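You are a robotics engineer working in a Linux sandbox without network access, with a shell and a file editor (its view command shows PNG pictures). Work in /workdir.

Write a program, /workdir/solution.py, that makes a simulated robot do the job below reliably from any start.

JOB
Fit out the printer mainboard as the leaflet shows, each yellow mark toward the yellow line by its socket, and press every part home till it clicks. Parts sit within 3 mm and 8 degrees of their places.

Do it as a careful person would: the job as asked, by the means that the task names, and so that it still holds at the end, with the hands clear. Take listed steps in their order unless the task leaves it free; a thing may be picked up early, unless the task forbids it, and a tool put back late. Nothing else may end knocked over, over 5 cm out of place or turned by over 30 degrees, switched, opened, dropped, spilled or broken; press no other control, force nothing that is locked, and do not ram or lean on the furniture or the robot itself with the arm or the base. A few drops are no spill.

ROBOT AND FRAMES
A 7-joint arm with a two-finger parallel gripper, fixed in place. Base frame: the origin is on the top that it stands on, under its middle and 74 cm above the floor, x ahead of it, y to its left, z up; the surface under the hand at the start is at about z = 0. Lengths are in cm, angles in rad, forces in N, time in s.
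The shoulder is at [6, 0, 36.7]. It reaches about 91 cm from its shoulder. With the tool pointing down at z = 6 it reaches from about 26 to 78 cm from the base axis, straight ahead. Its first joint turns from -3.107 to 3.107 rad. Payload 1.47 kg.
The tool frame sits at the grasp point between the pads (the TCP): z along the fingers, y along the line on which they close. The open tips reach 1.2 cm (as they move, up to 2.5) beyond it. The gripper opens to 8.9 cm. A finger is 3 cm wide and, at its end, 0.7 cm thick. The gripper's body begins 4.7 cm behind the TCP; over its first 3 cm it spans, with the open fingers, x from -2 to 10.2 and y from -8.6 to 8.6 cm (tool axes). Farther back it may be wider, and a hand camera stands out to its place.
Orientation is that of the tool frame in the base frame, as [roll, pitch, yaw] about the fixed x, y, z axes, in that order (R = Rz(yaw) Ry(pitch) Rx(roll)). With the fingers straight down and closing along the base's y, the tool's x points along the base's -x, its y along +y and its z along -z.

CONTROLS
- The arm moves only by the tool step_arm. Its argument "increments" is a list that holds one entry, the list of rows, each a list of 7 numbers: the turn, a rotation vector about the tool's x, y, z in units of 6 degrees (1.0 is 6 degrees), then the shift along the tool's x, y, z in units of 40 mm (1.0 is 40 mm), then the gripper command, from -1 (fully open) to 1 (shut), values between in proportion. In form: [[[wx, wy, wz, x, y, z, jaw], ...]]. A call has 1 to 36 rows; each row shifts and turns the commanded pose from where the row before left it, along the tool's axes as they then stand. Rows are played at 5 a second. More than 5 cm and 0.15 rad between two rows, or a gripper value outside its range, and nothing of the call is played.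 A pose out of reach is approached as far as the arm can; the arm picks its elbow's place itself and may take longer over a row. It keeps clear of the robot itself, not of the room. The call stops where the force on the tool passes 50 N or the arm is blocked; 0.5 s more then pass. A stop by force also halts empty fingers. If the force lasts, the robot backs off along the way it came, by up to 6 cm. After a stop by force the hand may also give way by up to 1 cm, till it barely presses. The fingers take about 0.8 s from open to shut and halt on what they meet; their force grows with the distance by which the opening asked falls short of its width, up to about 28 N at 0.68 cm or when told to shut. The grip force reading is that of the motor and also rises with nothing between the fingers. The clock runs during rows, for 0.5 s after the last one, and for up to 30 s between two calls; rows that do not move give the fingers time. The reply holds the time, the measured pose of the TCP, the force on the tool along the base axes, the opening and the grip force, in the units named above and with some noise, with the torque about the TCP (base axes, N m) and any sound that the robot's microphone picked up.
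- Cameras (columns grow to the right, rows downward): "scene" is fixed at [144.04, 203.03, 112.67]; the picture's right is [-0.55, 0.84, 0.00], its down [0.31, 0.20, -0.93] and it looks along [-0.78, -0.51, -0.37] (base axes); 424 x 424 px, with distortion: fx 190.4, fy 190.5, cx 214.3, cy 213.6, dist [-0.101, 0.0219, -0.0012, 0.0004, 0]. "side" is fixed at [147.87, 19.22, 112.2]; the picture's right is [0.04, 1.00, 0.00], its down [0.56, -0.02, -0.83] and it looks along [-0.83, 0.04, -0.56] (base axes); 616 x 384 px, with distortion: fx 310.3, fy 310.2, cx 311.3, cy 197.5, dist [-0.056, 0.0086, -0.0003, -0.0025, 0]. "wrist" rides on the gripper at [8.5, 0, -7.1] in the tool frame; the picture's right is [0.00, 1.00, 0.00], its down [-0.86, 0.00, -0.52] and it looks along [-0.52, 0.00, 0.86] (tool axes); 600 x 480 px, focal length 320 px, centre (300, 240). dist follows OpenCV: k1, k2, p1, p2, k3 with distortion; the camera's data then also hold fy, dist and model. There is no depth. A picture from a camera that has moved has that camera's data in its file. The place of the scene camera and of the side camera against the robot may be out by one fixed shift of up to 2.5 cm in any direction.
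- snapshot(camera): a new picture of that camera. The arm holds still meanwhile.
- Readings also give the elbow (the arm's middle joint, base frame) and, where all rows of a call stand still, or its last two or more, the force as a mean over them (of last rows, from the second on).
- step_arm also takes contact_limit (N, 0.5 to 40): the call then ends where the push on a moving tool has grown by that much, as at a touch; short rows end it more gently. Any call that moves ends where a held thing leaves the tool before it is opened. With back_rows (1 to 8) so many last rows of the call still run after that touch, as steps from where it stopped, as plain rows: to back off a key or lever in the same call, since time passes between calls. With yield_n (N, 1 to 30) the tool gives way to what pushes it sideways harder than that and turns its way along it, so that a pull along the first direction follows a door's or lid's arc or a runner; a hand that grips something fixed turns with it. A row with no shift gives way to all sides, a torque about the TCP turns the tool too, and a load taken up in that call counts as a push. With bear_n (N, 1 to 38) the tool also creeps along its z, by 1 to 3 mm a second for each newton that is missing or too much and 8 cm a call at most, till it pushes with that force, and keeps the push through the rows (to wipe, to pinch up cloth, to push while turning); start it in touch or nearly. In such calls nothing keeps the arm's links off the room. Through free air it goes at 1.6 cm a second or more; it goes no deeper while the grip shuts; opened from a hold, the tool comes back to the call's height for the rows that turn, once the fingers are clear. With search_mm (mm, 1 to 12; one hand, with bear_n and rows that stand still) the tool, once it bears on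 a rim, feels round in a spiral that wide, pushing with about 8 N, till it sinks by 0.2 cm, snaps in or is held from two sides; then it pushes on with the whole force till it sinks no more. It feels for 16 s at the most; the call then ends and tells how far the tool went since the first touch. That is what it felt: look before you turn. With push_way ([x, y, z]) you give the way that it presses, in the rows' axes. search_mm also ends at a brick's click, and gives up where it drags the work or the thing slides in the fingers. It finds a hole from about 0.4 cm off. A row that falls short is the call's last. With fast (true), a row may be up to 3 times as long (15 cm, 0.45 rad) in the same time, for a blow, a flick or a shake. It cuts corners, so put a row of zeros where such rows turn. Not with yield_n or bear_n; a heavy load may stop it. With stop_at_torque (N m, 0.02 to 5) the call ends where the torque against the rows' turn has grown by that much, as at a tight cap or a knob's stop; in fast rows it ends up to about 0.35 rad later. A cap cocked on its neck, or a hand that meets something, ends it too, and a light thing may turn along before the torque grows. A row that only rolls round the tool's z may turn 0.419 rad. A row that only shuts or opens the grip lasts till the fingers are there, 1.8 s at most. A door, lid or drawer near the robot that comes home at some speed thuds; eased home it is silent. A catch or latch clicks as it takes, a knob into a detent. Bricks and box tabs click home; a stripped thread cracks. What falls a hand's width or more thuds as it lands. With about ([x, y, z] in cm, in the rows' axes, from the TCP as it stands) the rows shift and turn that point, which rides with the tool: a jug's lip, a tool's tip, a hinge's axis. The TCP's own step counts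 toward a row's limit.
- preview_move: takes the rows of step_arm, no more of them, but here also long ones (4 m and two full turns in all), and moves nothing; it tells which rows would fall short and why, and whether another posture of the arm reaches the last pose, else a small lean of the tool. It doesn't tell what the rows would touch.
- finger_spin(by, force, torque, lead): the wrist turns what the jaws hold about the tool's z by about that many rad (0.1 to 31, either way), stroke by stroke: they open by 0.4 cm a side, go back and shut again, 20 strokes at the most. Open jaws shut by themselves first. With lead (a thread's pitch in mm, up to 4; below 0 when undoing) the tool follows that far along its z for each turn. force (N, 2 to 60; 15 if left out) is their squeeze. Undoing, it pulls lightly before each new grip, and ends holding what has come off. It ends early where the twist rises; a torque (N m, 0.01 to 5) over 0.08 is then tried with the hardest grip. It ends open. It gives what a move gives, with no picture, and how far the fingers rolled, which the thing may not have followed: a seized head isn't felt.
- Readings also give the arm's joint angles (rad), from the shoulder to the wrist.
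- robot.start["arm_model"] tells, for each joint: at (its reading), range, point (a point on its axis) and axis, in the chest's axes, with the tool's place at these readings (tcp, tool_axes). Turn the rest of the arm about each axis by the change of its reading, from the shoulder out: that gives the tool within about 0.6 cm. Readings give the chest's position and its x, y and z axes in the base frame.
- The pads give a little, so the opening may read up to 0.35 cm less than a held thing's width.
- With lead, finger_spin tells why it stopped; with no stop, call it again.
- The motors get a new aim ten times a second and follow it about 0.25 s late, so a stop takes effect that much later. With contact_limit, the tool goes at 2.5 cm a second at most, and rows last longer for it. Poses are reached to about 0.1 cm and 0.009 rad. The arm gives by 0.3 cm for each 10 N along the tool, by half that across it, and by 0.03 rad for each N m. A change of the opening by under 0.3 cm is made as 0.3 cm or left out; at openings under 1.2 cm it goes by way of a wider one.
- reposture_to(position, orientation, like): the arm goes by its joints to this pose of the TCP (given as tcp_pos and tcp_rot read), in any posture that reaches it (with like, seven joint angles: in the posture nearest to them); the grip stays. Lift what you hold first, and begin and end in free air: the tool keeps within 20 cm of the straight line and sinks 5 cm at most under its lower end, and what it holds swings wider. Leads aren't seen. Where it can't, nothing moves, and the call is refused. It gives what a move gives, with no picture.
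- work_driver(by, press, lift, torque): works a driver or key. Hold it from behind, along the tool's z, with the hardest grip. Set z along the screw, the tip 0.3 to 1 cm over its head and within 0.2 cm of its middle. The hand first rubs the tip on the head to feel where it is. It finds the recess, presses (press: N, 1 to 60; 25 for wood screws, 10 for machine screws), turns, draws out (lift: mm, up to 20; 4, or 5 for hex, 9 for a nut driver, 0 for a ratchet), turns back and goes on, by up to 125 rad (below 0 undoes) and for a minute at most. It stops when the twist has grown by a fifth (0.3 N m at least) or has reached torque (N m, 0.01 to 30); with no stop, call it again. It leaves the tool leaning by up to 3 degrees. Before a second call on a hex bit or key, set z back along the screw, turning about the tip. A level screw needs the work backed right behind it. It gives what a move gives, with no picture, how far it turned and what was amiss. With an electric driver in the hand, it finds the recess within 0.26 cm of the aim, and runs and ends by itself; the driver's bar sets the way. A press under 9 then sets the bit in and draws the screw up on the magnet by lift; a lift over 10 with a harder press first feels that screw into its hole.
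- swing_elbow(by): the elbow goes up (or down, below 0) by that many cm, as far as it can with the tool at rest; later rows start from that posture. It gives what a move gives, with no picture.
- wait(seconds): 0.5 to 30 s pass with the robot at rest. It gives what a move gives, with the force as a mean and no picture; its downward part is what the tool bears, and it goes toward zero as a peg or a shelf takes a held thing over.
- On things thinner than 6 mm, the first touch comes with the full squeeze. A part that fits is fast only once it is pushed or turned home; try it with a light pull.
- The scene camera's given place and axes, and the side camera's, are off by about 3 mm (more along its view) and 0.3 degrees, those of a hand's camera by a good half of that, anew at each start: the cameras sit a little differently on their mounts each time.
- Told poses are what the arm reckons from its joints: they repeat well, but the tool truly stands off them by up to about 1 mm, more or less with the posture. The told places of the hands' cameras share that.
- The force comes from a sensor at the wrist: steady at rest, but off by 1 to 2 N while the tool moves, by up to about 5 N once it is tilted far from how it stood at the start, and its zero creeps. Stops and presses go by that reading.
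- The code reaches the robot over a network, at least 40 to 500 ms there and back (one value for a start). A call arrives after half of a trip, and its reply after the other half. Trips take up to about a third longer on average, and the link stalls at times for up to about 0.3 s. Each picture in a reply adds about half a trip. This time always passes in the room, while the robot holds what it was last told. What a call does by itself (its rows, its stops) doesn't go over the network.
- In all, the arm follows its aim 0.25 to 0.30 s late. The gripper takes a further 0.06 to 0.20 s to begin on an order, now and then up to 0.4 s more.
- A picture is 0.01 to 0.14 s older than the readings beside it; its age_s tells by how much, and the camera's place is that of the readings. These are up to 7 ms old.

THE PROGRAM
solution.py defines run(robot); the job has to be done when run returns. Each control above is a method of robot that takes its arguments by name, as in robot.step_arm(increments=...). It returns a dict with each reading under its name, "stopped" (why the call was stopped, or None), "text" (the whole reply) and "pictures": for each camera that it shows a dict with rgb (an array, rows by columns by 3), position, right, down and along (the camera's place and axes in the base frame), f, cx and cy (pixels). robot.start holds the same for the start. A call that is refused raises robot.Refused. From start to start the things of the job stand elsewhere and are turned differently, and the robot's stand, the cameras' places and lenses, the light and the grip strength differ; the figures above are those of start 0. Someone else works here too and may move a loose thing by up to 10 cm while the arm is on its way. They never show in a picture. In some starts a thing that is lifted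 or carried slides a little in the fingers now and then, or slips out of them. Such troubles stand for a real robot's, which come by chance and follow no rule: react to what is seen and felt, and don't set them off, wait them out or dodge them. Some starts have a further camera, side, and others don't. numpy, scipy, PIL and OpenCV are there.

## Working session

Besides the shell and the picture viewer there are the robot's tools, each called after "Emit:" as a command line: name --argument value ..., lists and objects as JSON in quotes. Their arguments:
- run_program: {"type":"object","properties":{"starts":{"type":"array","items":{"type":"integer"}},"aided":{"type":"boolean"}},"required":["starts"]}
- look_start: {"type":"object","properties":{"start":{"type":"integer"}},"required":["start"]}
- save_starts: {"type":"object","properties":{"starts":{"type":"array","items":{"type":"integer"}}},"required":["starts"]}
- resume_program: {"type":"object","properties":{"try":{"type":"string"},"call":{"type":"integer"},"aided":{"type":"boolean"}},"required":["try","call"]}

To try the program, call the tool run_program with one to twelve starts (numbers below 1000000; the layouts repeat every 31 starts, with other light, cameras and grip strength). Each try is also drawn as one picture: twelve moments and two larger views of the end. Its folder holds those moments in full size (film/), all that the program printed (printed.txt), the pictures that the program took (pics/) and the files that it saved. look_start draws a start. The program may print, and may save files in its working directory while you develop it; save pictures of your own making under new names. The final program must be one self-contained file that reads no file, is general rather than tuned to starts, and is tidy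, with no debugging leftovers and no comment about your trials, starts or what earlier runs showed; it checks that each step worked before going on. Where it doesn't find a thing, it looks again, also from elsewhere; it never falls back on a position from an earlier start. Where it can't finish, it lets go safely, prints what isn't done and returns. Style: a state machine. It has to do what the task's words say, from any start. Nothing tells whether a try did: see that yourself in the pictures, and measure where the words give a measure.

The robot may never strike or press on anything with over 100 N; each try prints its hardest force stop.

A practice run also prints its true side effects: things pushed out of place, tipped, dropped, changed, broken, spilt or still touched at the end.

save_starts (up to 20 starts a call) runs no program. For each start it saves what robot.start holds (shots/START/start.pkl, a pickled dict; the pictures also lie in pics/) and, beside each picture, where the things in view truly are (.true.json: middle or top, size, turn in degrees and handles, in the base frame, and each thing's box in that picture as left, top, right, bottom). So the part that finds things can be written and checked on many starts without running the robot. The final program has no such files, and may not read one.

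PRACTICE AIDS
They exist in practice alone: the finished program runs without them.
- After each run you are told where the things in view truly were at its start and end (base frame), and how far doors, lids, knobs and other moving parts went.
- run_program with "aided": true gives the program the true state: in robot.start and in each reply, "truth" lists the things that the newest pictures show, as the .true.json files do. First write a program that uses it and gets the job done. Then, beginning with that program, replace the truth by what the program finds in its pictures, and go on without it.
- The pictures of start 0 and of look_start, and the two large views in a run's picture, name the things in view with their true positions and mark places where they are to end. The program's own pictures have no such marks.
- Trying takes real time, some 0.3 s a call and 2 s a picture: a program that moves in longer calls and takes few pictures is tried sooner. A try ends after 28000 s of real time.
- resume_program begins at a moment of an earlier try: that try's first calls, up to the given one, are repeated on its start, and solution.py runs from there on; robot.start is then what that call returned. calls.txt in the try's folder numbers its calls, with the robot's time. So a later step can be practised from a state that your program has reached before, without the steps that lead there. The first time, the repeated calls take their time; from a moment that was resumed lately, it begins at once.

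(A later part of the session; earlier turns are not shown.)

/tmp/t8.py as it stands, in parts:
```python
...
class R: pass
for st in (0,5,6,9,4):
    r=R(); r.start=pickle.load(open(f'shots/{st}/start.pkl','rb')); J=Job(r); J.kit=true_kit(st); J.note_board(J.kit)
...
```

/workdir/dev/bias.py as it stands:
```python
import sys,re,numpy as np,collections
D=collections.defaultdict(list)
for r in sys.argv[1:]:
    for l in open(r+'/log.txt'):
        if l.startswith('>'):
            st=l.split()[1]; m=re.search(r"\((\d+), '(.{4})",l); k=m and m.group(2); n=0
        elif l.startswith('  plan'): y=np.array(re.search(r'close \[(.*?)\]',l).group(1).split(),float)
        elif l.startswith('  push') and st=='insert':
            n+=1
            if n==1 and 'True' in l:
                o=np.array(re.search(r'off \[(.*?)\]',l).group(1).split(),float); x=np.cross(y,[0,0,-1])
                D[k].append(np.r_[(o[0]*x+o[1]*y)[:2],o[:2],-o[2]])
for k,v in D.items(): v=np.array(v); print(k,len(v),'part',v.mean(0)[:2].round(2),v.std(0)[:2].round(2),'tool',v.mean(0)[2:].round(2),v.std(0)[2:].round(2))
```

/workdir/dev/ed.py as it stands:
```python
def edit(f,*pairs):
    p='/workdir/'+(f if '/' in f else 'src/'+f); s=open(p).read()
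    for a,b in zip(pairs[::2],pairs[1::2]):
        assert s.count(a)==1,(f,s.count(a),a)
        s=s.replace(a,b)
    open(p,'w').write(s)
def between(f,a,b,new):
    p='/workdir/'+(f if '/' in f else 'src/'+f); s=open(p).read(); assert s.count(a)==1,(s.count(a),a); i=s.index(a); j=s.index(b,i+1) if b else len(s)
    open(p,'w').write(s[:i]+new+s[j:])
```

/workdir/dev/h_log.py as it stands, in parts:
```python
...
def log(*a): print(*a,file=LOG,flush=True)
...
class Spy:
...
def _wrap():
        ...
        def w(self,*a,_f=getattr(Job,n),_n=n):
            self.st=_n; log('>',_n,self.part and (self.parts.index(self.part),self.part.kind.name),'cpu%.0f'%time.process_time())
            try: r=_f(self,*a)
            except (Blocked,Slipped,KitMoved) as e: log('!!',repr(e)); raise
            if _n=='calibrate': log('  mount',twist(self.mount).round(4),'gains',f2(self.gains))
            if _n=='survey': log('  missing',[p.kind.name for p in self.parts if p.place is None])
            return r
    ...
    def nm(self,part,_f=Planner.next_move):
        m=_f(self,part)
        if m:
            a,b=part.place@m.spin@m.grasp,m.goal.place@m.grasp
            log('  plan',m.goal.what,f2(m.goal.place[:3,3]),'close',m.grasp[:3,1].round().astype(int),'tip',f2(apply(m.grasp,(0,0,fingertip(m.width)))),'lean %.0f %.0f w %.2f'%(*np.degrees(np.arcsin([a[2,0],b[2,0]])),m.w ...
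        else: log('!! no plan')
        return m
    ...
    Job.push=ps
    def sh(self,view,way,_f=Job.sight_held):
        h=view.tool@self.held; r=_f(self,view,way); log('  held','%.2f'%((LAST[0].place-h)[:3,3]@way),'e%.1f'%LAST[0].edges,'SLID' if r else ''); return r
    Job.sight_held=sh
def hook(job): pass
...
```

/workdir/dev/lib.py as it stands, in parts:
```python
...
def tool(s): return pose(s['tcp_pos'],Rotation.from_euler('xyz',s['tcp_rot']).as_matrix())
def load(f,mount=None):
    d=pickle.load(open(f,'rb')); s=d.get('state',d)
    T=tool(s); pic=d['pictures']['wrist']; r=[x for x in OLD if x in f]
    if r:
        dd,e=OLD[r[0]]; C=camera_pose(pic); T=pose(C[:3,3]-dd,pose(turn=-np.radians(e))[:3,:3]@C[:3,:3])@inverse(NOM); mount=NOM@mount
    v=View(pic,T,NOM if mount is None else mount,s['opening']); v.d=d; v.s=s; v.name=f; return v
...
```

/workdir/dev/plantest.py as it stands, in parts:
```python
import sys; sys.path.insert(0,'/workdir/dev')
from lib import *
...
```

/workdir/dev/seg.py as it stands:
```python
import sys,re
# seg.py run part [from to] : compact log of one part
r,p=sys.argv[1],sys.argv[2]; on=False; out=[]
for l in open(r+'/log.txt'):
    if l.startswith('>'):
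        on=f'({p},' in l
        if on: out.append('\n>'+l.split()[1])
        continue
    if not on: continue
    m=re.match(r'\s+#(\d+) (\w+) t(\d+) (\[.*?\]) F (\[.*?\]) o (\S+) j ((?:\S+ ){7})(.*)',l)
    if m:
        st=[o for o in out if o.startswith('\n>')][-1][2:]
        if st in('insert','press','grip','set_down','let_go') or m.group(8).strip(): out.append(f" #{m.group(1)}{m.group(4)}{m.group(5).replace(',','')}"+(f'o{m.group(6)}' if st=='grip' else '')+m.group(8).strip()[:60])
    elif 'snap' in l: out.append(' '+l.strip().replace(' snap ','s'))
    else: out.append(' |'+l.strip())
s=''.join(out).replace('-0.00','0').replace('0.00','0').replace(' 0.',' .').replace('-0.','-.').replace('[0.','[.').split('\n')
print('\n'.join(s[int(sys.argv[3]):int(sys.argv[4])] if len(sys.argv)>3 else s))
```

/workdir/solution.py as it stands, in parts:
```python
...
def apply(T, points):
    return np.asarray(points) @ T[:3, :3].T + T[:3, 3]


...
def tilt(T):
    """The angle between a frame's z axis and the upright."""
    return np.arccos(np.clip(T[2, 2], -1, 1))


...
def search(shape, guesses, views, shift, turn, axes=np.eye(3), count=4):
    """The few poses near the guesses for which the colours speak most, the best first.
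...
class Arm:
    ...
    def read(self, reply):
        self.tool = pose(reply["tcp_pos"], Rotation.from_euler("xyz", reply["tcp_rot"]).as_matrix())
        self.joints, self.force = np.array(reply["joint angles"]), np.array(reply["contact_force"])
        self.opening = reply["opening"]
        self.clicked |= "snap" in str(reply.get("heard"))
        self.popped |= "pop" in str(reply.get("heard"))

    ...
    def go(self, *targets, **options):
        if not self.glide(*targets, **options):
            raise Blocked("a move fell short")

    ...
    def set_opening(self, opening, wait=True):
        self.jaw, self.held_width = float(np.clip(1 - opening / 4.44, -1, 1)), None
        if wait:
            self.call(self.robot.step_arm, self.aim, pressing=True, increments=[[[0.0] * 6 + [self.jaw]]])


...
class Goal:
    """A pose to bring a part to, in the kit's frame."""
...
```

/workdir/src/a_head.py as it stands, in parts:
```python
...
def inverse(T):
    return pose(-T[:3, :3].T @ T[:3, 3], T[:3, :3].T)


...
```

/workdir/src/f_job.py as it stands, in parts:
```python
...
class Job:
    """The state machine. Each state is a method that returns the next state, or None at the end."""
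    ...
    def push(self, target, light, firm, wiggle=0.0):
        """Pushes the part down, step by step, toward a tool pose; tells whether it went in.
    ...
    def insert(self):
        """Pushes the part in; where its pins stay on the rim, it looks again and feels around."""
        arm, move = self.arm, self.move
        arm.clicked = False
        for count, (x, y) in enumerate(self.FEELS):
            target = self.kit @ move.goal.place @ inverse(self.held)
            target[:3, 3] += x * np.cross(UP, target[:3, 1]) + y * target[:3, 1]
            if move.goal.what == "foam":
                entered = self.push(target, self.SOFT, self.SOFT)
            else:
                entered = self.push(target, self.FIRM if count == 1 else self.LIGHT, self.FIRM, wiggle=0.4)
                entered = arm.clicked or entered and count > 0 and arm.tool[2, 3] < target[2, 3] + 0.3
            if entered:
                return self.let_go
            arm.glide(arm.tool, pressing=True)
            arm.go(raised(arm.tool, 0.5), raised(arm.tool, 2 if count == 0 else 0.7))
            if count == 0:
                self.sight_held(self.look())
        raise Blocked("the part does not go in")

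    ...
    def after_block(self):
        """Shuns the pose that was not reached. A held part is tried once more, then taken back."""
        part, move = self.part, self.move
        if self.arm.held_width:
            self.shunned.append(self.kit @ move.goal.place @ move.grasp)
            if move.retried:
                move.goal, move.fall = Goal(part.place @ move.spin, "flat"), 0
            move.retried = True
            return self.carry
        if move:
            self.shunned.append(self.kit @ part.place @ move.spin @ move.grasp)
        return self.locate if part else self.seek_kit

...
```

```bash
cd /workdir && cat > /tmp/e3.py <<'EOF'
import sys; sys.path.insert(0,'/workdir/dev')
from ed import *
edit('f_job.py','self.push(target, self.SOFT, self.SOFT)','self.push(target, self.LIGHT / 2, self.SOFT, wiggle=0.4)',
'''                move.goal, move.fall = Goal(part.place @ move.spin, "flat"), 0
''','''                what = "foam" if move.goal.what == "socket" else "flat"
                move.goal, move.fall = Goal(part.place @ move.spin, what), 0
''')
edit('dev/h_log.py','''    def sh(self,view,way,_f=Job.sight_held):
        h=view.tool@self.held; r=_f(self,view,way); log('  held','%.2f'%((LAST[0].place-h)[:3,3]@way),'e%.1f'%LAST[0].edges,'SLID' if r else ''); return r
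''','''    def sh(self,view,_f=Job.sight_held):
        o=self.held; h=view.tool@o; _f(self,view); log('  held','%.2f'%(LAST[0].place-h)[2,3],'e%.1f'%LAST[0].edges,'' if o is self.held else 'SLID')
''',"log('  plan',m.goal.what,","log('  plan',m.goal.what+'ROUGH'*m.rough,",
'''            if _n=='survey':''','''            if _n=='locate' and r and self.robot.truth:
                P=self.kit@self.part.place; c=apply(P,self.part.kind.shape.centre); t=min((t for t in self.robot.truth if 'centre' in t),key=lambda t:np.linalg.norm(t['centre']-c))
                log('  found tilt %.0f true %s err %.1f'%(np.degrees(tilt(P)),t.get('tilt'),np.linalg.norm(t['centre']-c)),t['name'])
            if _n=='survey':''')
EOF
python3 /tmp/e3.py; cat > dev/h_drop.py <<'EOF'

def hook(job):
    rng=np.random.default_rng(int(job.robot.start['pictures']['wrist']['rgb'].sum())); done=set(); arm=job.arm; go=arm.go
    def go2(*ts,**k):
        if job.st=='carry' and len(ts)>3 and job.part not in done and job.move.goal.what=='socket':
            done.add(job.part); n=int(rng.integers(1,len(ts))); go(*ts[:n]); arm.set_opening(arm.opening+1.5,wait=False); go(*ts[n:n+3]); raise Slipped
        go(*ts,**k)
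    arm.go=go2
    for i in (2,4): done.add(job.parts[i])
    for n in('judge','locate'):
        def w(_f=getattr(job,n)):
            r=_f()
            if r is None: log('!! GIVEUP'); job.part.home=True; job.reviews=9; return job.next_part
            return r
        setattr(job,n,w)
    job.PICKS=8
EOF
cat > dev/sum.py <<'EOF'
import sys,re
# one line per run: only what is out of the ordinary
for r in sys.argv[1:]:
    parts={}; cur='pre'; t=''; fmax=0
    def add(s): parts[cur]=parts.get(cur,'')+s
    for l in open(r+'/log.txt'):
        m=re.search(r' t(\d+) .* F \[.*, (\S+)\] o',l)
        if m: t=m.group(1); fmax=max(fmax,abs(float(m.group(2))))
        if l.startswith('>'):
            st=l.split()[1]; m=re.search(r"\((\d+), '(.{4})",l)
            if m and st!='next_part': cur=m.group(1)
            if st=='review': cur='end'
            if st in('press','after_block','review','nudge') or st=='seek_kit' and t: add(' '+st)
            if st=='locate': add(' L')
        elif l.startswith('  push'): w=l.split(); add(' *' if w[3]=='True' else ' '+w[1])
        elif l.startswith('  plan') and 'socket' not in l: add('>'+l.split()[1])
        elif l.startswith('  found'):
            w=l.split(); add(w[2]+(f'(WRONG {w[4]} {w[6]})' if w[4]!='None' and (abs(float(w[2])-float(w[4]))>12 or float(w[6])>.35) else ''))
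        elif l.startswith('  held') and 'SLID' in l: add(' h'+l.split()[1])
        elif l.startswith('  missing') and l.count("'")>2: add(l.rstrip())
        elif l.startswith('  true'):
            w=[float(x) for x in re.findall(r'-?\d+\.?\d*',l)]
            if max(map(abs,w[:3]))>.2 or w[3:]>[4]: add(' T'+l.strip()[5:].replace(' tilt ',''))
        elif l.startswith('!!'): add(' '+l.strip()[3:].replace('()',''))
        elif 'its limit' in l: add(' FORCE'+re.search(r'at (\d+) N',l).group(1))
        elif l.startswith('Trace'): add(' CRASH')
    line=' |'.join(k+':'+v for k,v in parts.items() if v not in(' *',' L0 *',' review'))
    print(r.split('_')[1][5:]+f' t{t} F{fmax:.0f}',open(r+'/printed.txt').read().strip()[:22],re.sub(r'( \S+| no plan L\d+)\1{2,}',lambda m:m.group(1)+'x%d'%(len(m.group(0))//len(m.group(1))),line).replace(' 0.',' .').replace('-0.','-.'))
EOF
cat dev/build.py; python3 dev/build.py log; python3 -m pyflakes solution.py 2>&1 | head -5; OMP_NUM_THREADS=1 python3 dev/plantest.py 3,25; sed -i 's/for st in (0,5,6,9,4)/for st in (0,)/' /tmp/t8.py; python3 /tmp/t8.py
```

```text
import sys,glob
s=''.join(open(f).read() for f in sorted(glob.glob('/workdir/src/[a-y]_*.py')))
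for h in sys.argv[1:]: s+=open(f'/workdir/dev/h_{h}.py').read()
compile(s,'solution.py','exec'); open('/workdir/solution.py','w').write(s); print(len(s.splitlines()),'lines')
1620 lines
python3.13: No module named pyflakes
3 s9 radio [-2.2, 2.2, 3.3] 119fl(54,-8) 180fl(-38,72) 46so(38,-8) 17s
25 s4 radio [8.8, -2.3, 3.3] 119fl(44,-35) 46fl(1,-23) 0so(-0,0) 2s
[0 0 2] none 0 loop 0 rescue 0
0
  relay socket tip[ 0.   -0.    0.25] lean[0. 0.] w1.53 fall0.00 c0.5 0.2s
  stepp socket tip[0.   0.28 0.62] lean[0. 0.] w1.25 fall0.00 c0.8 1.1s
  stepp socket tip[0.   0.28 0.62] lean[0. 0.] w1.25 fall0.00 c0.8 0.9s
  stepp socket tip[0.   0.1  0.44] lean[0. 0.] w0.93 fall0.00 c0.9 0.9s
  stepp socket tip[0.   0.28 0.62] lean[0. 0.] w1.25 fall0.00 c0.8 0.6s
  stepp socket tip[0.   0.28 0.62] lean[0. 0.] w1.25 fall0.00 c0.8 0.8s
  radio socket tip[-0.1   0.    0.51] lean[0. 0.] w1.01 fall0.00 c0.9 0.9s
  proce socket tip[0.1  0.   0.48] lean[0. 0.] w1.14 fall0.00 c0.7 0.7s
  blue  socket tip[ 0.   -0.    0.25] lean[0. 0.] w0.56 fall0.00 c0.5 0.3s
  red f socket tip[ 0.   -0.    0.25] lean[0. 0.] w0.56 fall0.00 c0.6 0.3s
  menu  flat tip[-0.39  0.    0.87] lean[-23.  53.] w1.80 fall0.00 c6.7 9.8s
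  menu  flat tip[0.33 0.   1.29] lean[-15.  53.] w1.80 fall0.00 c3.2 4.1s
  menu  socket tip[-0.   -0.    0.24] lean[0. 0.] w1.80 fall0.00 c1.0 3.1s
  scree socket tip[0.   0.34 0.46] lean[0. 0.] w2.23 fall0.00 c0.7 0.7s
  termi socket tip[-0.09  0.    0.51] lean[15. 15.] w1.46 fall0.00 c0.9 0.9s
  termi socket tip[-0.    0.06  0.37] lean[7. 7.] w1.19 fall0.00 c0.7 0.6s
  termi socket tip[0.   0.   0.23] lean[0. 0.] w1.46 fall0.00 c0.5 0.3s
```

Emit:
run_program --starts '[5,6,8,9,12,10,13,15,19,24]' --aided true

```text
start 5: the program ran to its end; ended at 861 s after 632 calls; force stops 0; side effects: none; picture: runs/016_start5/film.png
truly, at the start (base frame, cm): stepper driver middle [22.5, 60.0, 2.9], turned 90.0 degrees; stepper driver middle [22.5, 65.8, 2.9], turned 90.0 degrees; stepper driver middle [22.5, 71.6, 2.9], turned -180.0 degrees; stepper driver middle [29.5, 65.8, 2.9], turned 0.0 degrees; stepper driver middle [29.5, 71.6, 2.9], turned 90.0 degrees; plug-in relay middle [22.5, 22.2, 3.0], turned 90.0 degrees; red fuse middle [36.5, 22.2, 2.8], turned 90.0 degrees; blue fuse middle [29.5, 22.2, 2.8], turned -180.0 degrees; purple processor module middle [25.5, 28.0, 2.7], turned 180.0 degrees; teal radio module middle [29.5, 60.0, 2.6], turned 90.0 degrees; green terminal plug middle [22.5, 16.4, 3.0], turned 90.0 degrees; green terminal plug middle [29.5, 16.4, 3.0], turned -180.0 degrees; green terminal plug middle [36.5, 16.4, 3.0], turned 90.0 degrees; screen module middle [36.5, 63.0, 2.6], turned 90.0 degrees; menu wheel middle [45.1, 58.7, 0.8], turned 167.0 degrees; printer mainboard middle [31.0, 44.0, 2.8], turned 90.0 degrees
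truly, at the end (base frame, cm): stepper driver middle [26.4, 44.4, 3.9], turned 90.0 degrees; stepper driver middle [26.3, 41.6, 3.9], turned 89.0 degrees; stepper driver middle [26.4, 47.2, 3.9], turned 90.0 degrees; stepper driver middle [26.4, 50.0, 3.9], turned 90.0 degrees; stepper driver middle [26.4, 52.8, 3.9], turned 90.0 degrees; plug-in relay middle [26.6, 38.2, 3.9], turned 90.0 degrees; red fuse middle [30.9, 38.2, 3.7], turned 90.0 degrees; blue fuse middle [35.3, 38.2, 3.7], turned 90.0 degrees; purple processor module middle [31.0, 44.1, 3.7], turned 89.0 degrees; teal radio module middle [31.0, 51.4, 3.6], turned 90.0 degrees; green terminal plug middle [26.5, 34.6, 3.9], turned 90.0 degrees; green terminal plug middle [30.9, 34.6, 3.9], turned 90.0 degrees; green terminal plug middle [35.3, 34.6, 3.9], turned 89.0 degrees; screen module middle [35.6, 44.8, 3.6], turned 90.0 degrees; menu wheel middle [35.4, 51.8, 4.0], turned 130.0 degrees; printer mainboard middle [31.0, 44.0, 2.8], turned 90.0 degrees
All parts are pressed home.

start 6: the program ran to its end; ended at 876 s after 648 calls; force stops 0; side effects: none; picture: runs/016_start6/film.png
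truly, at the start (base frame, cm): stepper driver middle [60.0, -22.5, 2.9], turned 0.0 degrees; stepper driver middle [65.8, -22.5, 2.9], turned 0.0 degrees; stepper driver middle [71.6, -22.5, 2.9], turned 90.0 degrees; stepper driver middle [65.8, -29.5, 2.9], turned -90.0 degrees; stepper driver middle [71.6, -29.5, 2.9], turned 0.0 degrees; teal radio module middle [60.0, -29.5, 2.6], turned 0.0 degrees; screen module middle [63.0, -36.5, 2.6], turned 0.0 degrees; menu wheel middle [63.9, -47.0, 0.9], turned -120.0 degrees; printer mainboard middle [44.0, -31.0, 2.8], turned 0.0 degrees; mainboard kit board middle [44.0, -29.5, 1.3], turned 0.0 degrees; mainboard leaflet middle [46.9, -4.8, 13.3], turned 2.0 degrees; gift tray middle [44.0, -32.0, -17.5], turned 0.0 degrees
truly, at the end (base frame, cm): stepper driver middle [44.4, -26.5, 3.9], turned 0.0 degrees; stepper driver middle [41.6, -26.5, 3.9], turned 0.0 degrees; stepper driver middle [47.2, -26.5, 3.9], turned 0.0 degrees; stepper driver middle [50.0, -26.5, 3.9], turned 0.0 degrees; stepper driver middle [52.8, -26.5, 3.9], turned 0.0 degrees; plug-in relay middle [38.2, -26.7, 3.9], turned 2.0 degrees; red fuse middle [38.2, -31.1, 3.7], turned 0.0 degrees; blue fuse middle [38.2, -35.5, 3.7], turned 180.0 degrees; purple processor module middle [44.1, -31.1, 3.7], turned 0.0 degrees; teal radio module middle [51.4, -31.1, 3.6], turned 0.0 degrees; green terminal plug middle [34.6, -26.7, 3.9], turned 0.0 degrees; green terminal plug middle [34.6, -31.1, 3.9], turned 0.0 degrees; screen module middle [44.8, -35.7, 3.6], turned 0.0 degrees; menu wheel middle [51.8, -35.5, 4.0], turned 41.0 degrees; printer mainboard middle [44.0, -31.1, 2.8], turned 0.0 degrees; mainboard kit board middle [44.0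, -29.5, 1.3], turned 0.0 degrees
truly, parts that move: brown mailer front wall turns from 90 (shut) to 0 (open) degrees: 0 at the start, 0 to 0 on the way, 0 at the end
All parts are pressed home.

start 8: the program ran to its end; ended at 1396 s after 828 calls; force stops 0; side effects: none; picture: runs/016_start8/film.png
truly, at the start (base frame, cm): plug-in relay middle [62.8, -32.5, 3.0], turned -180.0 degrees; red fuse middle [62.8, -18.5, 2.8], turned -180.0 degrees; blue fuse middle [62.8, -25.5, 2.8], turned -90.0 degrees; purple processor module middle [57.0, -29.4, 2.7], turned -90.0 degrees; green terminal plug middle [68.6, -32.5, 3.0], turned -180.0 degrees; green terminal plug middle [68.6, -25.5, 3.0], turned -90.0 degrees; green terminal plug middle [68.6, -18.4, 3.0], turned -180.0 degrees; screen module middle [22.0, -18.5, 2.6], turned -180.0 degrees
truly, at the end (base frame, cm): plug-in relay middle [46.8, -28.4, 3.9], turned -180.0 degrees; red fuse middle [46.8, -24.0, 3.7], turned -180.0 degrees; blue fuse middle [46.8, -19.6, 3.8], turned -180.0 degrees; purple processor module middle [40.9, -24.0, 3.7], turned 180.0 degrees; green terminal plug middle [68.6, -32.5, 3.0], turned -180.0 degrees; green terminal plug middle [68.6, -25.5, 3.0], turned -90.0 degrees; green terminal plug middle [68.6, -18.4, 3.0], turned -180.0 degrees; screen module middle [22.0, -18.5, 2.6], turned -180.0 degrees; menu wheel middle [57.0, -22.5, 2.2], turned -146.0 degrees; mainboard leaflet middle [46.6, -49.5, 13.3], turned -179.0 degrees; printer mainboard middle [41.0, -24.0, 2.8], turned 180.0 degrees; mainboard kit board middle [41.0, -25.5, 1.3], turned -180.0 degrees
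Not done: menu wheel, screen module, terminal plug, terminal plug, terminal plug

start 9: the program ran to its end; ended at 717 s after 518 calls; force stops 0; side effects: none; picture: runs/016_start9/film.png
truly, at the start (base frame, cm): red fuse middle [41.5, -10.1, 2.8], turned 45.0 degrees; purple processor module middle [37.9, 1.7, 2.7], turned 135.0 degrees; screen module middle [70.3, 18.8, 2.6], turned 45.0 degrees; menu wheel middle [75.4, 14.9, 0.8], turned 114.0 degrees; printer mainboard middle [53.0, 9.2, 2.8], turned 45.0 degrees; mainboard kit board middle [52.0, 10.3, 1.3], turned 45.0 degrees
truly, at the end (base frame, cm): stepper driver middle [48.1, 10.8, 3.9], turned 44.0 degrees; stepper driver middle [50.1, 12.7, 3.9], turned 45.0 degrees; stepper driver middle [52.0, 14.7, 3.9], turned 45.0 degrees; stepper driver middle [54.0, 16.7, 3.9], turned 45.0 degrees; stepper driver middle [56.0, 18.7, 3.9], turned 44.0 degrees; plug-in relay middle [45.8, 8.2, 3.9], turned 45.0 degrees; red fuse middle [48.9, 5.1, 3.7], turned 45.0 degrees; blue fuse middle [52.0, 2.0, 3.7], turned 45.0 degrees; purple processor module middle [53.1, 9.3, 3.7], turned 45.0 degrees; teal radio module middle [58.3, 14.4, 3.6], turned 45.0 degrees; green terminal plug middle [43.3, 5.6, 4.0], turned 45.0 degrees; green terminal plug middle [46.4, 2.6, 3.9], turned 45.0 degrees; green terminal plug middle [49.5, -0.6, 3.9], turned 45.0 degrees; screen module middle [56.8, 6.5, 3.6], turned 45.0 degrees; menu wheel middle [61.7, 11.6, 4.0], turned -170.0 degrees; printer mainboard middle [53.0, 9.2, 2.8], turned 45.0 degrees
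truly, parts that move: brown mailer back wall turns from 90 (shut) to 0 (open) degrees: -0 at the start, -0 to -0 on the way, -0 at the end; brown mailer front wall turns from 90 (shut) to 0 (open) degrees: 0 at the start, 0 to 0 on the way, 0 at the end
All parts are pressed home.

start 12: the program ran to its end; ended at 488 s after 243 calls; force stops 0; side effects: none; picture: runs/016_start12/film.png
truly, at the start (base frame, cm): stepper driver middle [58.3, 26.5, 2.9], turned 45.0 degrees; stepper driver middle [62.4, 30.6, 2.9], turned 45.0 degrees; stepper driver middle [67.4, 25.7, 2.9], turned -45.0 degrees; stepper driver middle [71.5, 29.8, 2.9], turned 45.0 degrees; plug-in relay middle [31.6, -0.2, 3.0], turned 45.0 degrees; red fuse middle [41.5, -10.1, 2.8], turned 45.0 degrees; blue fuse middle [36.6, -5.1, 2.8], turned 135.0 degrees; purple processor module middle [37.9, 1.7, 2.7], turned 135.0 degrees; teal radio module middle [63.3, 21.6, 2.6], turned 45.0 degrees; green terminal plug middle [27.5, -4.3, 3.0], turned 45.0 degrees; green terminal plug middle [32.5, -9.3, 3.0], turned 135.0 degrees; green terminal plug middle [37.4, -14.2, 3.0], turned 45.0 degrees; screen module middle [70.3, 18.8, 2.6], turned 45.0 degrees; menu wheel middle [75.9, 17.1, 0.8], turned -15.0 degrees; mainboard leaflet middle [34.2, 26.5, 13.3], turned 45.0 degrees; printer mainboard middle [53.0, 9.2, 2.8], turned 45.0 degrees
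truly, at the end (base frame, cm): purple processor module middle [37.9, 1.7, 2.7], turned 135.0 degrees; screen module middle [70.4, 18.8, 2.6], turned 45.0 degrees; brown mailer middle [28.3, -25.4, -18.8], turned 45.0 degrees; brown mailer back wall middle [22.4, -19.5, -18.8], turned to -0.0 degrees (shut 90.0, open 0.0); brown mailer front wall middle [34.2, -31.3, -18.8], turned to 0.0 degrees (shut 90.0, open 0.0); brown mailer lid middle [16.6, -13.7, -18.8], turned to -0.0 degrees (shut 90.0, open 0.0)
truly, parts that move: brown mailer back wall turns from 90 (shut) to 0 (open) degrees: -0 at the start, -0 to -0 on the way, -0 at the end; brown mailer lid turns from 90 (shut) to 0 (open) degrees: -0 at the start, -0 to -0 on the way, -0 at the end; brown mailer front wall turns from 90 (shut) to 0 (open) degrees: 0 at the start, 0 to 0 on the way, 0 at the end
Not done: stepper driver, stepper driver, stepper driver, radio module, processor module, blue fuse, red fuse, menu wheel, screen module, terminal plug, terminal plug, terminal plug

start 10: the program ran to its end; ended at 745 s after 495 calls; force stops 0; side effects: none; picture: runs/016_start10/film.png
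truly, at the start (base frame, cm): stepper driver middle [60.0, -22.5, 2.9], turned 0.0 degrees; stepper driver middle [65.8, -22.5, 2.9], turned 0.0 degrees; stepper driver middle [71.6, -22.5, 2.9], turned 90.0 degrees; stepper driver middle [65.8, -29.5, 2.9], turned -90.0 degrees; stepper driver middle [71.6, -29.5, 2.9], turned 0.0 degrees; teal radio module middle [60.0, -29.5, 2.6], turned 0.0 degrees; screen module middle [63.0, -36.5, 2.6], turned 0.0 degrees; menu wheel middle [60.7, -41.8, 0.8], turned -119.0 degrees; mainboard leaflet middle [46.2, -5.8, 13.3], turned 0.0 degrees; printer mainboard middle [44.0, -31.0, 2.8], turned 0.0 degrees; mainboard kit board middle [44.0, -29.5, 1.3], turned 0.0 degrees
truly, at the end (base frame, cm): stepper driver middle [44.4, -26.4, 3.9], turned 0.0 degrees; stepper driver middle [41.6, -26.4, 3.9], turned 0.0 degrees; stepper driver middle [47.2, -26.4, 3.9], turned 0.0 degrees; stepper driver middle [50.0, -26.4, 3.9], turned 0.0 degrees; stepper driver middle [52.8, -26.4, 3.9], turned 0.0 degrees; plug-in relay middle [38.2, -26.7, 3.9], turned 0.0 degrees; red fuse middle [38.2, -31.1, 3.7], turned 1.0 degrees; blue fuse middle [38.2, -35.5, 3.7], turned 0.0 degrees; purple processor module middle [44.1, -31.0, 3.7], turned 0.0 degrees; teal radio module middle [51.4, -31.0, 3.6], turned 0.0 degrees; green terminal plug middle [34.6, -26.7, 4.0], turned 0.0 degrees; green terminal plug middle [34.6, -31.1, 3.9], turned 0.0 degrees; green terminal plug middle [34.6, -35.5, 3.9], turned 1.0 degrees; screen module middle [44.8, -35.6, 3.6], turned 0.0 degrees; menu wheel middle [51.8, -35.4, 4.0], turned -74.0 degrees; printer mainboard middle [44.0, -31.0, 2.8], turned 0.0 degrees
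truly, parts that move: brown mailer front wall turns from 90 (shut) to 0 (open) degrees: 0 at the start, 0 to 0 on the way, 0 at the end
All parts are pressed home.

start 13: the program ran to its end; ended at 295 s after 252 calls; force stops 0; side effects: none; picture: runs/016_start13/film.png
truly, at the start (base frame, cm): plug-in relay middle [62.8, -27.5, 3.0], turned -180.0 degrees; red fuse middle [62.8, -13.5, 2.8], turned -180.0 degrees; blue fuse middle [62.8, -20.5, 2.8], turned -90.0 degrees; purple processor module middle [57.0, -24.4, 2.7], turned -90.0 degrees; green terminal plug middle [68.6, -27.5, 3.0], turned -180.0 degrees; green terminal plug middle [68.6, -20.5, 3.0], turned -90.0 degrees; green terminal plug middle [68.6, -13.4, 3.0], turned -180.0 degrees; printer mainboard middle [41.0, -19.0, 2.8], turned -180.0 degrees; mainboard kit board middle [41.0, -20.5, 1.3], turned -180.0 degrees
truly, at the end (base frame, cm): stepper driver middle [37.8, -23.6, 3.9], turned 180.0 degrees; stepper driver middle [13.4, -27.5, 2.9], turned -90.0 degrees; stepper driver middle [13.4, -20.5, 2.9], turned -180.0 degrees; teal radio module middle [25.0, -20.5, 2.6], turned -180.0 degrees; screen module middle [22.0, -13.5, 2.6], turned -180.0 degrees; menu wheel middle [12.6, -17.0, 2.2], turned 55.0 degrees; printer mainboard middle [41.0, -19.0, 2.8], turned -180.0 degrees; mainboard kit board middle [41.0, -20.5, 1.3], turned -180.0 degrees; mainboard leaflet middle [45.9, -45.1, 13.3], turned 177.0 degrees
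truly, parts that move: brown mailer front wall turns from 90 (shut) to 0 (open) degrees: 0 at the start, 0 to 0 on the way, 0 at the end
Not done: stepper driver, stepper driver, radio module, processor module, blue fuse, red fuse, menu wheel, screen module, terminal plug, terminal plug, terminal plug

start 15: the program ran to its end; ended at 810 s after 583 calls; force stops 0; side effects: none; picture: runs/016_start15/film.png
truly, at the start (base frame, cm): plug-in relay middle [57.8, -32.5, 3.0], turned -180.0 degrees; red fuse middle [57.8, -18.5, 2.8], turned -180.0 degrees; blue fuse middle [57.8, -25.5, 2.8], turned -90.0 degrees; purple processor module middle [52.0, -29.4, 2.7], turned -90.0 degrees; green terminal plug middle [63.6, -32.5, 3.0], turned -180.0 degrees; green terminal plug middle [63.6, -25.5, 3.0], turned -90.0 degrees; green terminal plug middle [63.6, -18.4, 3.0], turned -180.0 degrees; printer mainboard middle [36.0, -24.0, 2.8], turned -180.0 degrees; mainboard kit board middle [36.0, -25.5, 1.3], turned -180.0 degrees
truly, at the end (base frame, cm): stepper driver middle [38.4, -28.6, 3.9], turned 180.0 degrees; stepper driver middle [35.6, -28.6, 3.9], turned 180.0 degrees; stepper driver middle [30.0, -28.6, 3.9], turned 179.0 degrees; stepper driver middle [32.8, -28.6, 3.9], turned 180.0 degrees; stepper driver middle [27.2, -28.6, 3.9], turned -180.0 degrees; plug-in relay middle [41.8, -28.5, 3.9], turned -180.0 degrees; red fuse middle [41.8, -24.1, 3.7], turned 180.0 degrees; blue fuse middle [41.8, -19.6, 3.7], turned 180.0 degrees; purple processor module middle [35.8, -24.0, 3.7], turned 180.0 degrees; teal radio module middle [28.6, -24.0, 3.6], turned 180.0 degrees; green terminal plug middle [45.4, -24.1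, 3.9], turned 180.0 degrees; green terminal plug middle [45.4, -19.6, 3.9], turned -180.0 degrees; green terminal plug middle [45.4, -28.4, 3.9], turned -180.0 degrees; screen module middle [35.2, -19.4, 3.6], turned 180.0 degrees; menu wheel middle [28.2, -19.6, 4.0], turned -29.0 degrees; printer mainboard middle [36.0, -24.0, 2.8], turned 180.0 degrees
truly, parts that move: brown mailer right inner wall turns from 90 (shut) to 0 (open) degrees: 0 at the start, 0 to 0 on the way, 0 at the end; brown mailer right outer wall turns from 90 (shut) to 0 (open) degrees: -0 at the start, -0 to -0 on the way, -0 at the end; brown mailer back wall turns from 90 (shut) to 0 (open) degrees: -0 at the start, -0 to -0 on the way, -0 at the end; brown mailer front wall turns from 90 (shut) to 0 (open) degrees: 0 at the start, 0 to 0 on the way, 0 at the end; brown mailer left outer wall turns from 90 (shut) to 0 (open) degrees: -0 at the start, -0 to -0 on the way, -0 at the end; brown mailer left inner wall turns from 90 (shut) to 0 (open) degrees: 0 at the start, 0 to 0 on the way, 0 at the end
All parts are pressed home.

start 19: the program ran to its end; ended at 854 s after 613 calls; force stops 0; side effects: none; picture: runs/016_start19/film.png
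truly, at the start (base frame, cm): stepper driver middle [58.3, 26.5, 2.9], turned 45.0 degrees; stepper driver middle [62.4, 30.6, 2.9], turned 45.0 degrees; stepper driver middle [66.5, 34.7, 2.9], turned 135.0 degrees; stepper driver middle [67.4, 25.7, 2.9], turned -45.0 degrees; stepper driver middle [71.5, 29.8, 2.9], turned 45.0 degrees; purple processor module middle [37.9, 1.7, 2.7], turned 135.0 degrees; teal radio module middle [63.3, 21.6, 2.6], turned 45.0 degrees; screen module middle [70.3, 18.8, 2.6], turned 45.0 degrees; menu wheel middle [76.8, 19.7, 2.2], turned 61.0 degrees; mainboard leaflet middle [30.4, 22.5, 13.3], turned 43.0 degrees; printer mainboard middle [53.0, 9.2, 2.8], turned 45.0 degrees; mainboard kit board middle [52.0, 10.3, 1.3], turned 45.0 degrees
truly, at the end (base frame, cm): stepper driver middle [48.1, 10.8, 3.9], turned 45.0 degrees; stepper driver middle [50.1, 12.8, 3.9], turned 45.0 degrees; stepper driver middle [52.0, 14.8, 3.9], turned 46.0 degrees; stepper driver middle [56.0, 18.7, 3.9], turned 45.0 degrees; stepper driver middle [54.0, 16.7, 3.9], turned 45.0 degrees; plug-in relay middle [45.9, 8.2, 3.9], turned 45.0 degrees; red fuse middle [49.0, 5.1, 3.7], turned 45.0 degrees; blue fuse middle [52.1, 2.0, 3.7], turned 45.0 degrees; purple processor module middle [53.1, 9.3, 3.8], turned 45.0 degrees; teal radio module middle [58.3, 14.5, 3.6], turned 45.0 degrees; green terminal plug middle [43.3, 5.7, 3.9], turned 45.0 degrees; green terminal plug middle [46.4, 2.6, 3.9], turned 45.0 degrees; green terminal plug middle [49.5, -0.5, 3.9], turned 45.0 degrees; screen module middle [56.9, 6.6, 3.6], turned 45.0 degrees; menu wheel middle [61.7, 11.7, 4.0], turned 84.0 degrees; printer mainboard middle [53.0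, 9.2, 2.8], turned 45.0 degrees
truly, parts that move: brown mailer front wall turns from 90 (shut) to 0 (open) degrees: 0 at the start, 0 to 0 on the way, 0 at the end
All parts are pressed home.

start 24: the program ran to its end; ended at 712 s after 524 calls; force stops 0; side effects: none; picture: runs/016_start24/film.png
truly, at the start (base frame, cm): red fuse middle [36.5, 22.2, 2.8], turned 90.0 degrees; blue fuse middle [29.5, 22.2, 2.8], turned 180.0 degrees; purple processor module middle [25.5, 28.0, 2.7], turned 180.0 degrees; green terminal plug middle [29.5, 16.4, 3.0], turned 180.0 degrees; green terminal plug middle [36.5, 16.4, 3.0], turned 90.0 degrees; printer mainboard middle [31.0, 44.0, 2.8], turned 90.0 degrees; mainboard kit board middle [29.5, 44.0, 1.3], turned 90.0 degrees
truly, at the end (base frame, cm): stepper driver middle [26.4, 41.7, 3.9], turned 89.0 degrees; stepper driver middle [26.4, 44.5, 3.9], turned 90.0 degrees; stepper driver middle [26.4, 47.3, 3.9], turned 90.0 degrees; stepper driver middle [26.4, 50.1, 3.9], turned 90.0 degrees; stepper driver middle [26.4, 52.9, 3.9], turned 90.0 degrees; plug-in relay middle [26.6, 38.3, 3.9], turned 90.0 degrees; red fuse middle [31.0, 38.2, 3.7], turned 90.0 degrees; blue fuse middle [35.4, 38.2, 3.7], turned 90.0 degrees; purple processor module middle [31.0, 44.2, 3.7], turned 90.0 degrees; teal radio module middle [31.0, 51.4, 3.6], turned 90.0 degrees; green terminal plug middle [26.5, 34.7, 3.9], turned 90.0 degrees; green terminal plug middle [31.0, 34.6, 3.9], turned 90.0 degrees; green terminal plug middle [35.3, 34.6, 3.9], turned 90.0 degrees; screen module middle [35.6, 44.8, 3.6], turned 90.0 degrees; menu wheel middle [35.4, 51.8, 4.0], turned 63.0 degrees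; printer mainboard middle [31.0, 44.0, 2.8], turned 90.0 degrees
truly, parts that move: brown mailer right inner wall turns from 90 (shut) to 0 (open) degrees: 0 at the start, 0 to 0 on the way, 0 at the end; brown mailer right outer wall turns from 90 (shut) to 0 (open) degrees: -0 at the start, -0 to -0 on the way, -0 at the end; brown mailer back wall turns from 90 (shut) to 0 (open) degrees: -0 at the start, -0 to -0 on the way, -0 at the end; brown mailer lid turns from 90 (shut) to 0 (open) degrees: -0 at the start, -0 to -0 on the way, -0 at the end; brown mailer front wall turns from 90 (shut) to 0 (open) degrees: 0 at the start, 0 to 0 on the way, 0 at the end; brown mailer left outer wall turns from 90 (shut) to 0 (open) degrees: -0 at the start, -0 to -0 on the way, -0 at the end; brown mailer left inner wall turns from 90 (shut) to 0 (open) degrees: 0 at the start, 0 to 0 on the way, 0 at the end
All parts are pressed home.
```

```bash
cd /workdir; python3 dev/sum.py runs/016_*; python3 dev/bias.py runs/016_*
```

```text
10 t745 F22 All parts are pressed  10: L0 L0 *
12 t487 F27 Not done: stepper driv 0: Slipped L0 * |3: Slipped L
13 t262 F25 Not done: stepper driv 4: NoWay('it found no way there; nothing moved') after_block L NoWay('it found no way there; nothing moved') after_block L NoWay('it found no way there; nothing moved') after_block L NoWay('it found no way there; nothing moved') after_block L NoWay('it found no way there; nothing moved') after_block L NoWay('it found no way there; nothing moved') after_block L NoWay('it found no way there; nothing moved') after_block L NoWay('it found no way there; nothing moved') after_block L NoWay('it found no way there; nothing moved') after_block L NoWay('it found no way there; nothing moved') after_block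 L NoWay('it found no way there; nothing moved') after_block L NoWay('it found no way there; nothing moved') after_block L NoWay('it found no way there; nothing moved') after_block L NoWay('it found no way there; nothing moved') after_block L NoWay('it found no way there; nothing moved') after_block L NoWay('it found no way there; nothing moved') after_block L NoWay('it found no way there; nothing moved') after_block L NoWay('it found no way there; nothing moved') after_block L NoWay('it found no way there; nothing moved') after_block L NoWay('it found no way there; nothing moved') after_block L NoWay('it found no way there; nothing moved') after_block L NoWay('it found no way there; nothing moved') after_block L NoWay('it found no way there; nothing moved') after_block L NoWay('it found no way there; nothing moved') after_block L NoWay('it found no way there; nothing moved') after_block L NoWay('it found no way there; nothing moved')
15 t810 F28 All parts are pressed  9: * L0 |10: L KitMoved seek_kit L KitMoved seek_kit L180>flat L90>flat L0 * |11: Blocked('no clear way') after_block L0 *
19 t854 F27 All parts are pressed  4: Slipped L0 press * |7: Slipped L180>flat Slipped L180>flat L0 * |9: * L0
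24 t712 F40 All parts are pressed  5: * press .05 |8: * L0 |9: * L0
5 t861 F42 All parts are pressed  5: * press .09 |9: * L0 |10: L180>flat L90>flat L0 -.67 T[0.04 -.11 -.81]0 RIM-.61 -.65 press *
6 t876 F37 All parts are pressed  8: Slipped L90>flat L90 * |9: T[0.02 .02 .70]1 h-.75 * L0 |10: L90>flat L0 * L0 press -.06 |end: review review
8 t1396 F25 Not done: menu wheel,  3: T[0.10 .05 .27]0 h-.40 * |4: h-.18 * |7: Slipped L111>flat L180>flat L0 RIM0.51 * |9: * L0 |10: L180>flat L90>flat L102(WRONG 0 7.9) no plan L121(WRONG 0 8.1) no plan L130(WRONG 0 8.0) no plan L136(WRONG 0 8.2) no plan L128(WRONG 0 8.0) no plan L133(WRONG 0 8.5) no plan L142(WRONG 0 8.3) no plan L46(WRONG 0 7.4) no plan L111(WRONG 0 8.6) no plan L49(WRONG 0 12.8) no plan L138(WRONG 0 9.8) no plan L136(WRONG 0 7.5) no plan L110(WRONG 0 8.9)
9 t717 F30 All parts are pressed  0: * L0 |9: * L64(WRONG 0 2.3)>flatROUGH L0
rela 10 part [-0.01  0.  ] [0.03 0.03] tool [ 0.02  0.01 -0.08] [0.03 0.03 0.03]
step 44 part [-0.02  0.01] [0.05 0.02] tool [-0.04 -0.01  0.03] [0.04 0.02 0.04]
radi 8 part [-0.04  0.  ] [0.07 0.03] tool [-0.07 -0.   -0.11] [0.03 0.03 0.04]
proc 7 part [-0.03  0.01] [0.06 0.04] tool [-0.01 -0.02  0.01] [0.07 0.03 0.12]
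blue 8 part [-0.02 -0.01] [0.03 0.04] tool [ 0.01  0.01 -0.06] [0.04 0.03 0.03]
red  8 part [-0.02  0.02] [0.03 0.04] tool [-0.02  0.   -0.09] [0.04 0.03 0.05]
menu 6 part [-0.01  0.  ] [0.02 0.01] tool [-0.01 -0.   -0.22] [0.02 0.01 0.31]
scre 7 part [-0.01 -0.01] [0.05 0.04] tool [-0.02  0.01 -0.03] [0.05 0.04 0.09]
term 21 part [-0.02 -0.  ] [0.04 0.04] tool [ 0.    0.02 -0.05] [0.04 0.04 0.05]
```

```bash
cd /workdir && cat > dev/tr.py <<'EOF'
import sys; sys.path.insert(0,'/workdir/dev')
from lib import *
# tr.py run name n0 n1: true places (kit frame) of a named thing in snapshots
last=None
for n in range(int(sys.argv[3]),int(sys.argv[4])+1):
    f=glob.glob(f'/workdir/runs/{sys.argv[1]}/s{n:03}*')
    if not f: break
    d=pickle.load(open(f[0],'rb')); o=[(apply(inverse(d['kit']),t['centre']).round(1).tolist(),t.get('tilt')) for t in d['truth'] if sys.argv[2] in t['name'] and (len(sys.argv)<6 or t.get('tilt',0)>3)]
    k=[(np.round(a).tolist(),b) for a,b in o]
    if o and k!=last: print(n,d['st'],o); last=k
EOF
echo 12; python3 dev/seg.py runs/016_start12 3 | sed -E 's/\|kit d [^|#]*//g' | cut -c1-700 | tail -4; python3 dev/tr.py 016_start12 driver 22 70 t; echo 13; grep -m1 -B8 -A6 REFUSED runs/016_start13/log.txt | cut -c1-150; grep -c REFUSED runs/016_start13/log.txt; tail -12 runs/016_start13/log.txt | cut -c1-130
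```

```text
12
>carry #154[19.58 7.37 9.69][.0 -.2 -.3]stopped in row 5: the held thing left the tool; the commande |!! Slipped()
>after_slip
>locate #159s27 #162s28 |loose n1 e0.73 c0.69 g0.8 [-.37 4.05 3.36] z [-.43 .87 .26] x [.42 .44 -.79] #165s29 #168s30 #171s31 |loose n3 e0 c0.67 g0.1 [.35 4.86 2.74] z [.91 .41 .05] x [.41 -.91 .02] #174s32 #177s33 #180s34 #183s35 #186s36 #189s37 #192s38 #195s39 #198s40 #201s41 #204s42 #207s43 #210s44 #213s45 #216s46 #219s47 #222s48 #225s49 #228s50 #231s51 #234s52 #237s53 #240s54 #243s55 
>finish
27 locate [([28.1, 19.4, 0.7], 103)]
31 locate [([28.1, 19.5, 0.7], 103)]
32 locate [([28.1, 19.4, 0.7], 103)]
13
  sight e1.00 c0.84 g2.3 d [0.00 0.00 0.03 -0.00 0.00 -0.00] at [3.14 4.63 3.42 -0.00 0.00 -0.01]
  sight e0.95 c0.85 g2.3 d [-0.03 0.00 -0.17 -0.00 -0.01 -0.00] at [3.11 4.63 3.52 -0.00 -0.01 -0.00]
  sight e0.58 c0.60 g1.5 d [-0.00 0.00 -0.01 0.00 -0.00 -0.00] at [3.14 4.63 3.98 0.00 -0.00 -0.00]
> judge (3, 'stepper driver') cpu45
> next_part (3, 'stepper driver') cpu45
> approach (4, 'stepper driver') cpu45
  plan socket [5.94 4.61 3.39] close [1 0 0] tip [0.00 0.10 0.44] lean -0 0 w 0.93 [1.00 1.00] fall 0.00 cost 0.85
   #145 step t256 [3.19 4.89 22.04] F [0.1, 0.0, 0.0] o 2.24 j -0.9 -0.1 0.2 2.5 0.0 0.7 -0.7  
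   REFUSED reposture_to it found no way there; nothing moved
   #147 repo t258 [17.67 6.01 23.82] F [0.0, 0.2, -0.1] o 2.24 j -1.0 -0.5 0.1 2.7 0.0 0.8 -0.2  
   REFUSED reposture_to it found no way there; nothing moved
   #149 repo t259 [23.36 4.29 23.32] F [0.2, 0.0, -0.1] o 2.24 j -1.1 -0.6 0.1 2.9 0.0 0.9 0.1  
   REFUSED reposture_to it found no way there; nothing moved
   REFUSED reposture_to it found no way there; nothing moved
!! NoWay('it found no way there; nothing moved')
104
   REFUSED reposture_to it found no way there; nothing moved
   REFUSED reposture_to it found no way there; nothing moved
   REFUSED reposture_to it found no way there; nothing moved
!! NoWay('it found no way there; nothing moved')
> after_block (4, 'stepper driver') cpu46
> locate (4, 'stepper driver') cpu46
   REFUSED reposture_to it found no way there; nothing moved
   REFUSED reposture_to it found no way there; nothing moved
   REFUSED reposture_to it found no way there; nothing moved
   REFUSED reposture_to it found no way there; nothing moved
!! NoWay('it found no way there; nothing moved')
> finish (4, 'stepper driver') cpu46
```

```bash
cd /workdir && echo 8;  python3 dev/seg.py runs/016_start8 10 | grep -E '^>(locate|approach)' | sed -E 's/\|kit d [^|#]*//g; s/ x \[[^]]*\]//g' | cut -c1-520 | head -6; for a in 5:5 24:5 9:9 9:0 24:8 24:9 15:9 6:10; do echo $a; python3 dev/seg.py runs/016_start${a%:*} ${a#*:} | grep -E '^>(check)' | sed -E 's/\|kit d [^|#]*//g; s/ d \[[^]]*\]//g' | cut -c1-300 | head -1; done
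```

```text
8
>locate #420s60 |loose n1 e0.94 c0.98 g3.3 [36.58 -1.91 .55] z [0 0 -1.00] #424s61 #429s62 #434s63 |loose n3 e0.97 c0.99 g10.3 [36.32 -1.88 .69] z [0 0 -1.00] |found tilt 180 true 180 err .1 menu wheel
>approach |plan flat [-15.37 -3.36 2.64] close [ 0 -1  0] tip [-.25 0 .68] lean -23 53 w 1.80 [1.00 1.00] fall 0 cost 6.93
>locate #453s64 |loose n1 e0.45 c0.88 g0.8 [28.94 -27.55 1.58] z [-.01 .13 .99] #456s65 |loose n1 e1.00 c0.94 g2.1 [-15.66 -3.24 .78] z [-.84 .54 -.05] #460s66 #465s67 #470s68 |loose n3 e0.81 c0.73 g4.6 [-15.77 -3.60 2.16] z [-.88 .48 .04] |found tilt 90 true 88 err .2 menu wheel
>approach |plan flat [-16.00 -1.71 1.73] close [ 0 -1  0] tip [.33 0 1.29] lean -15 53 w 1.80 [1.00 1.00] fall 0 cost 3.46
>locate #489s69 #492s70 #495s71 |loose n1 e0.67 c0.93 g0.6 [-21.54 12.09 -.22] z [.54 .32 -.78] #499s72 #504s73 #509s74 |loose n3 e0.72 c0.94 g1.4 [-21.64 12.37 -.47] z [.02 .98 -.20] |found tilt 102 true 0 err 7.9 green terminal plug
>approach |!! no plan
5:5
>check #202s29 |sight e0.90 c0.80 g2.5 at [8.87 4.58 3.38 0 0 .01] |sight e0.89 c0.83 g2.6 at [8.89 4.58 3.56 0 .01 .01] |sight e0.92 c0.86 g2.7 at [8.91 4.58 3.79 0 .01 .01]
24:5
>check #206s29 |sight e0.97 c0.88 g2.7 at [8.79 4.59 3.42 0 0 .01] |sight e0.97 c0.89 g2.7 at [8.82 4.59 3.59 0 .01 .01] |sight e0.97 c0.87 g2.7 at [8.85 4.59 3.77 0 .01 .01]
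9:9
>check #325s45 |sight e0.83 c0.12 g0.0 at [-5.84 .02 3.35 0 0 0] |sight e0.62 c0.12 g-.0 at [-5.84 .03 3.67 0 0 0] |sight e0.64 c0.08 g-.2 at [-5.84 .03 3.97 0 0 0]
9:0
>check #61s14 |sight e0.88 c0.29 g1.0 at [-5.84 4.48 3.36 0 0 0] |sight e0.34 c0.28 g0.8 at [-5.85 4.48 3.65 0 0 0] |sight e0.18 c0.25 g0.5 at [-5.85 4.48 3.96 0 0 0]
24:8
>check #317s39 |sight e0.86 c0.26 g0.3 at [-5.87 -4.40 3.37 0 0 0] |sight e0.59 c0.26 g0.1 at [-5.86 -4.40 3.70 0 0 0] |sight e0.54 c0.18 g-.1 at [-5.86 -4.40 4.01 0 0 0]
24:9
>check #355s46 |sight e0.52 c0.09 g-.0 at [-5.81 -.01 3.40 0 0 0] |sight e0.31 c0.09 g-.1 at [-5.81 -.01 3.71 0 0 0] |sight e0.46 c0.07 g-.2 at [-5.82 -.01 4.02 0 0 0]
15:9
>check #307s41 |sight e0.45 c0.71 g0.6 at [-5.88 -.04 3.37 0 0 0] |sight e0.41 c0.63 g0.4 at [-5.89 -.04 3.68 0 0 0] |sight e0.48 c0.51 g0.2 at [-5.88 -.04 3.98 0 0 0]
6:10
>check #478s69 |sight e0.91 c0.67 g1.0 at [7.68 -4.47 3.20 .01 0 0] |sight e0.37 c0.60 g0.4 at [7.68 -4.46 3.47 0 0 0] |sight e0.14 c0.51 g-.1 at [7.67 -4.46 3.82 0 0 0]
```

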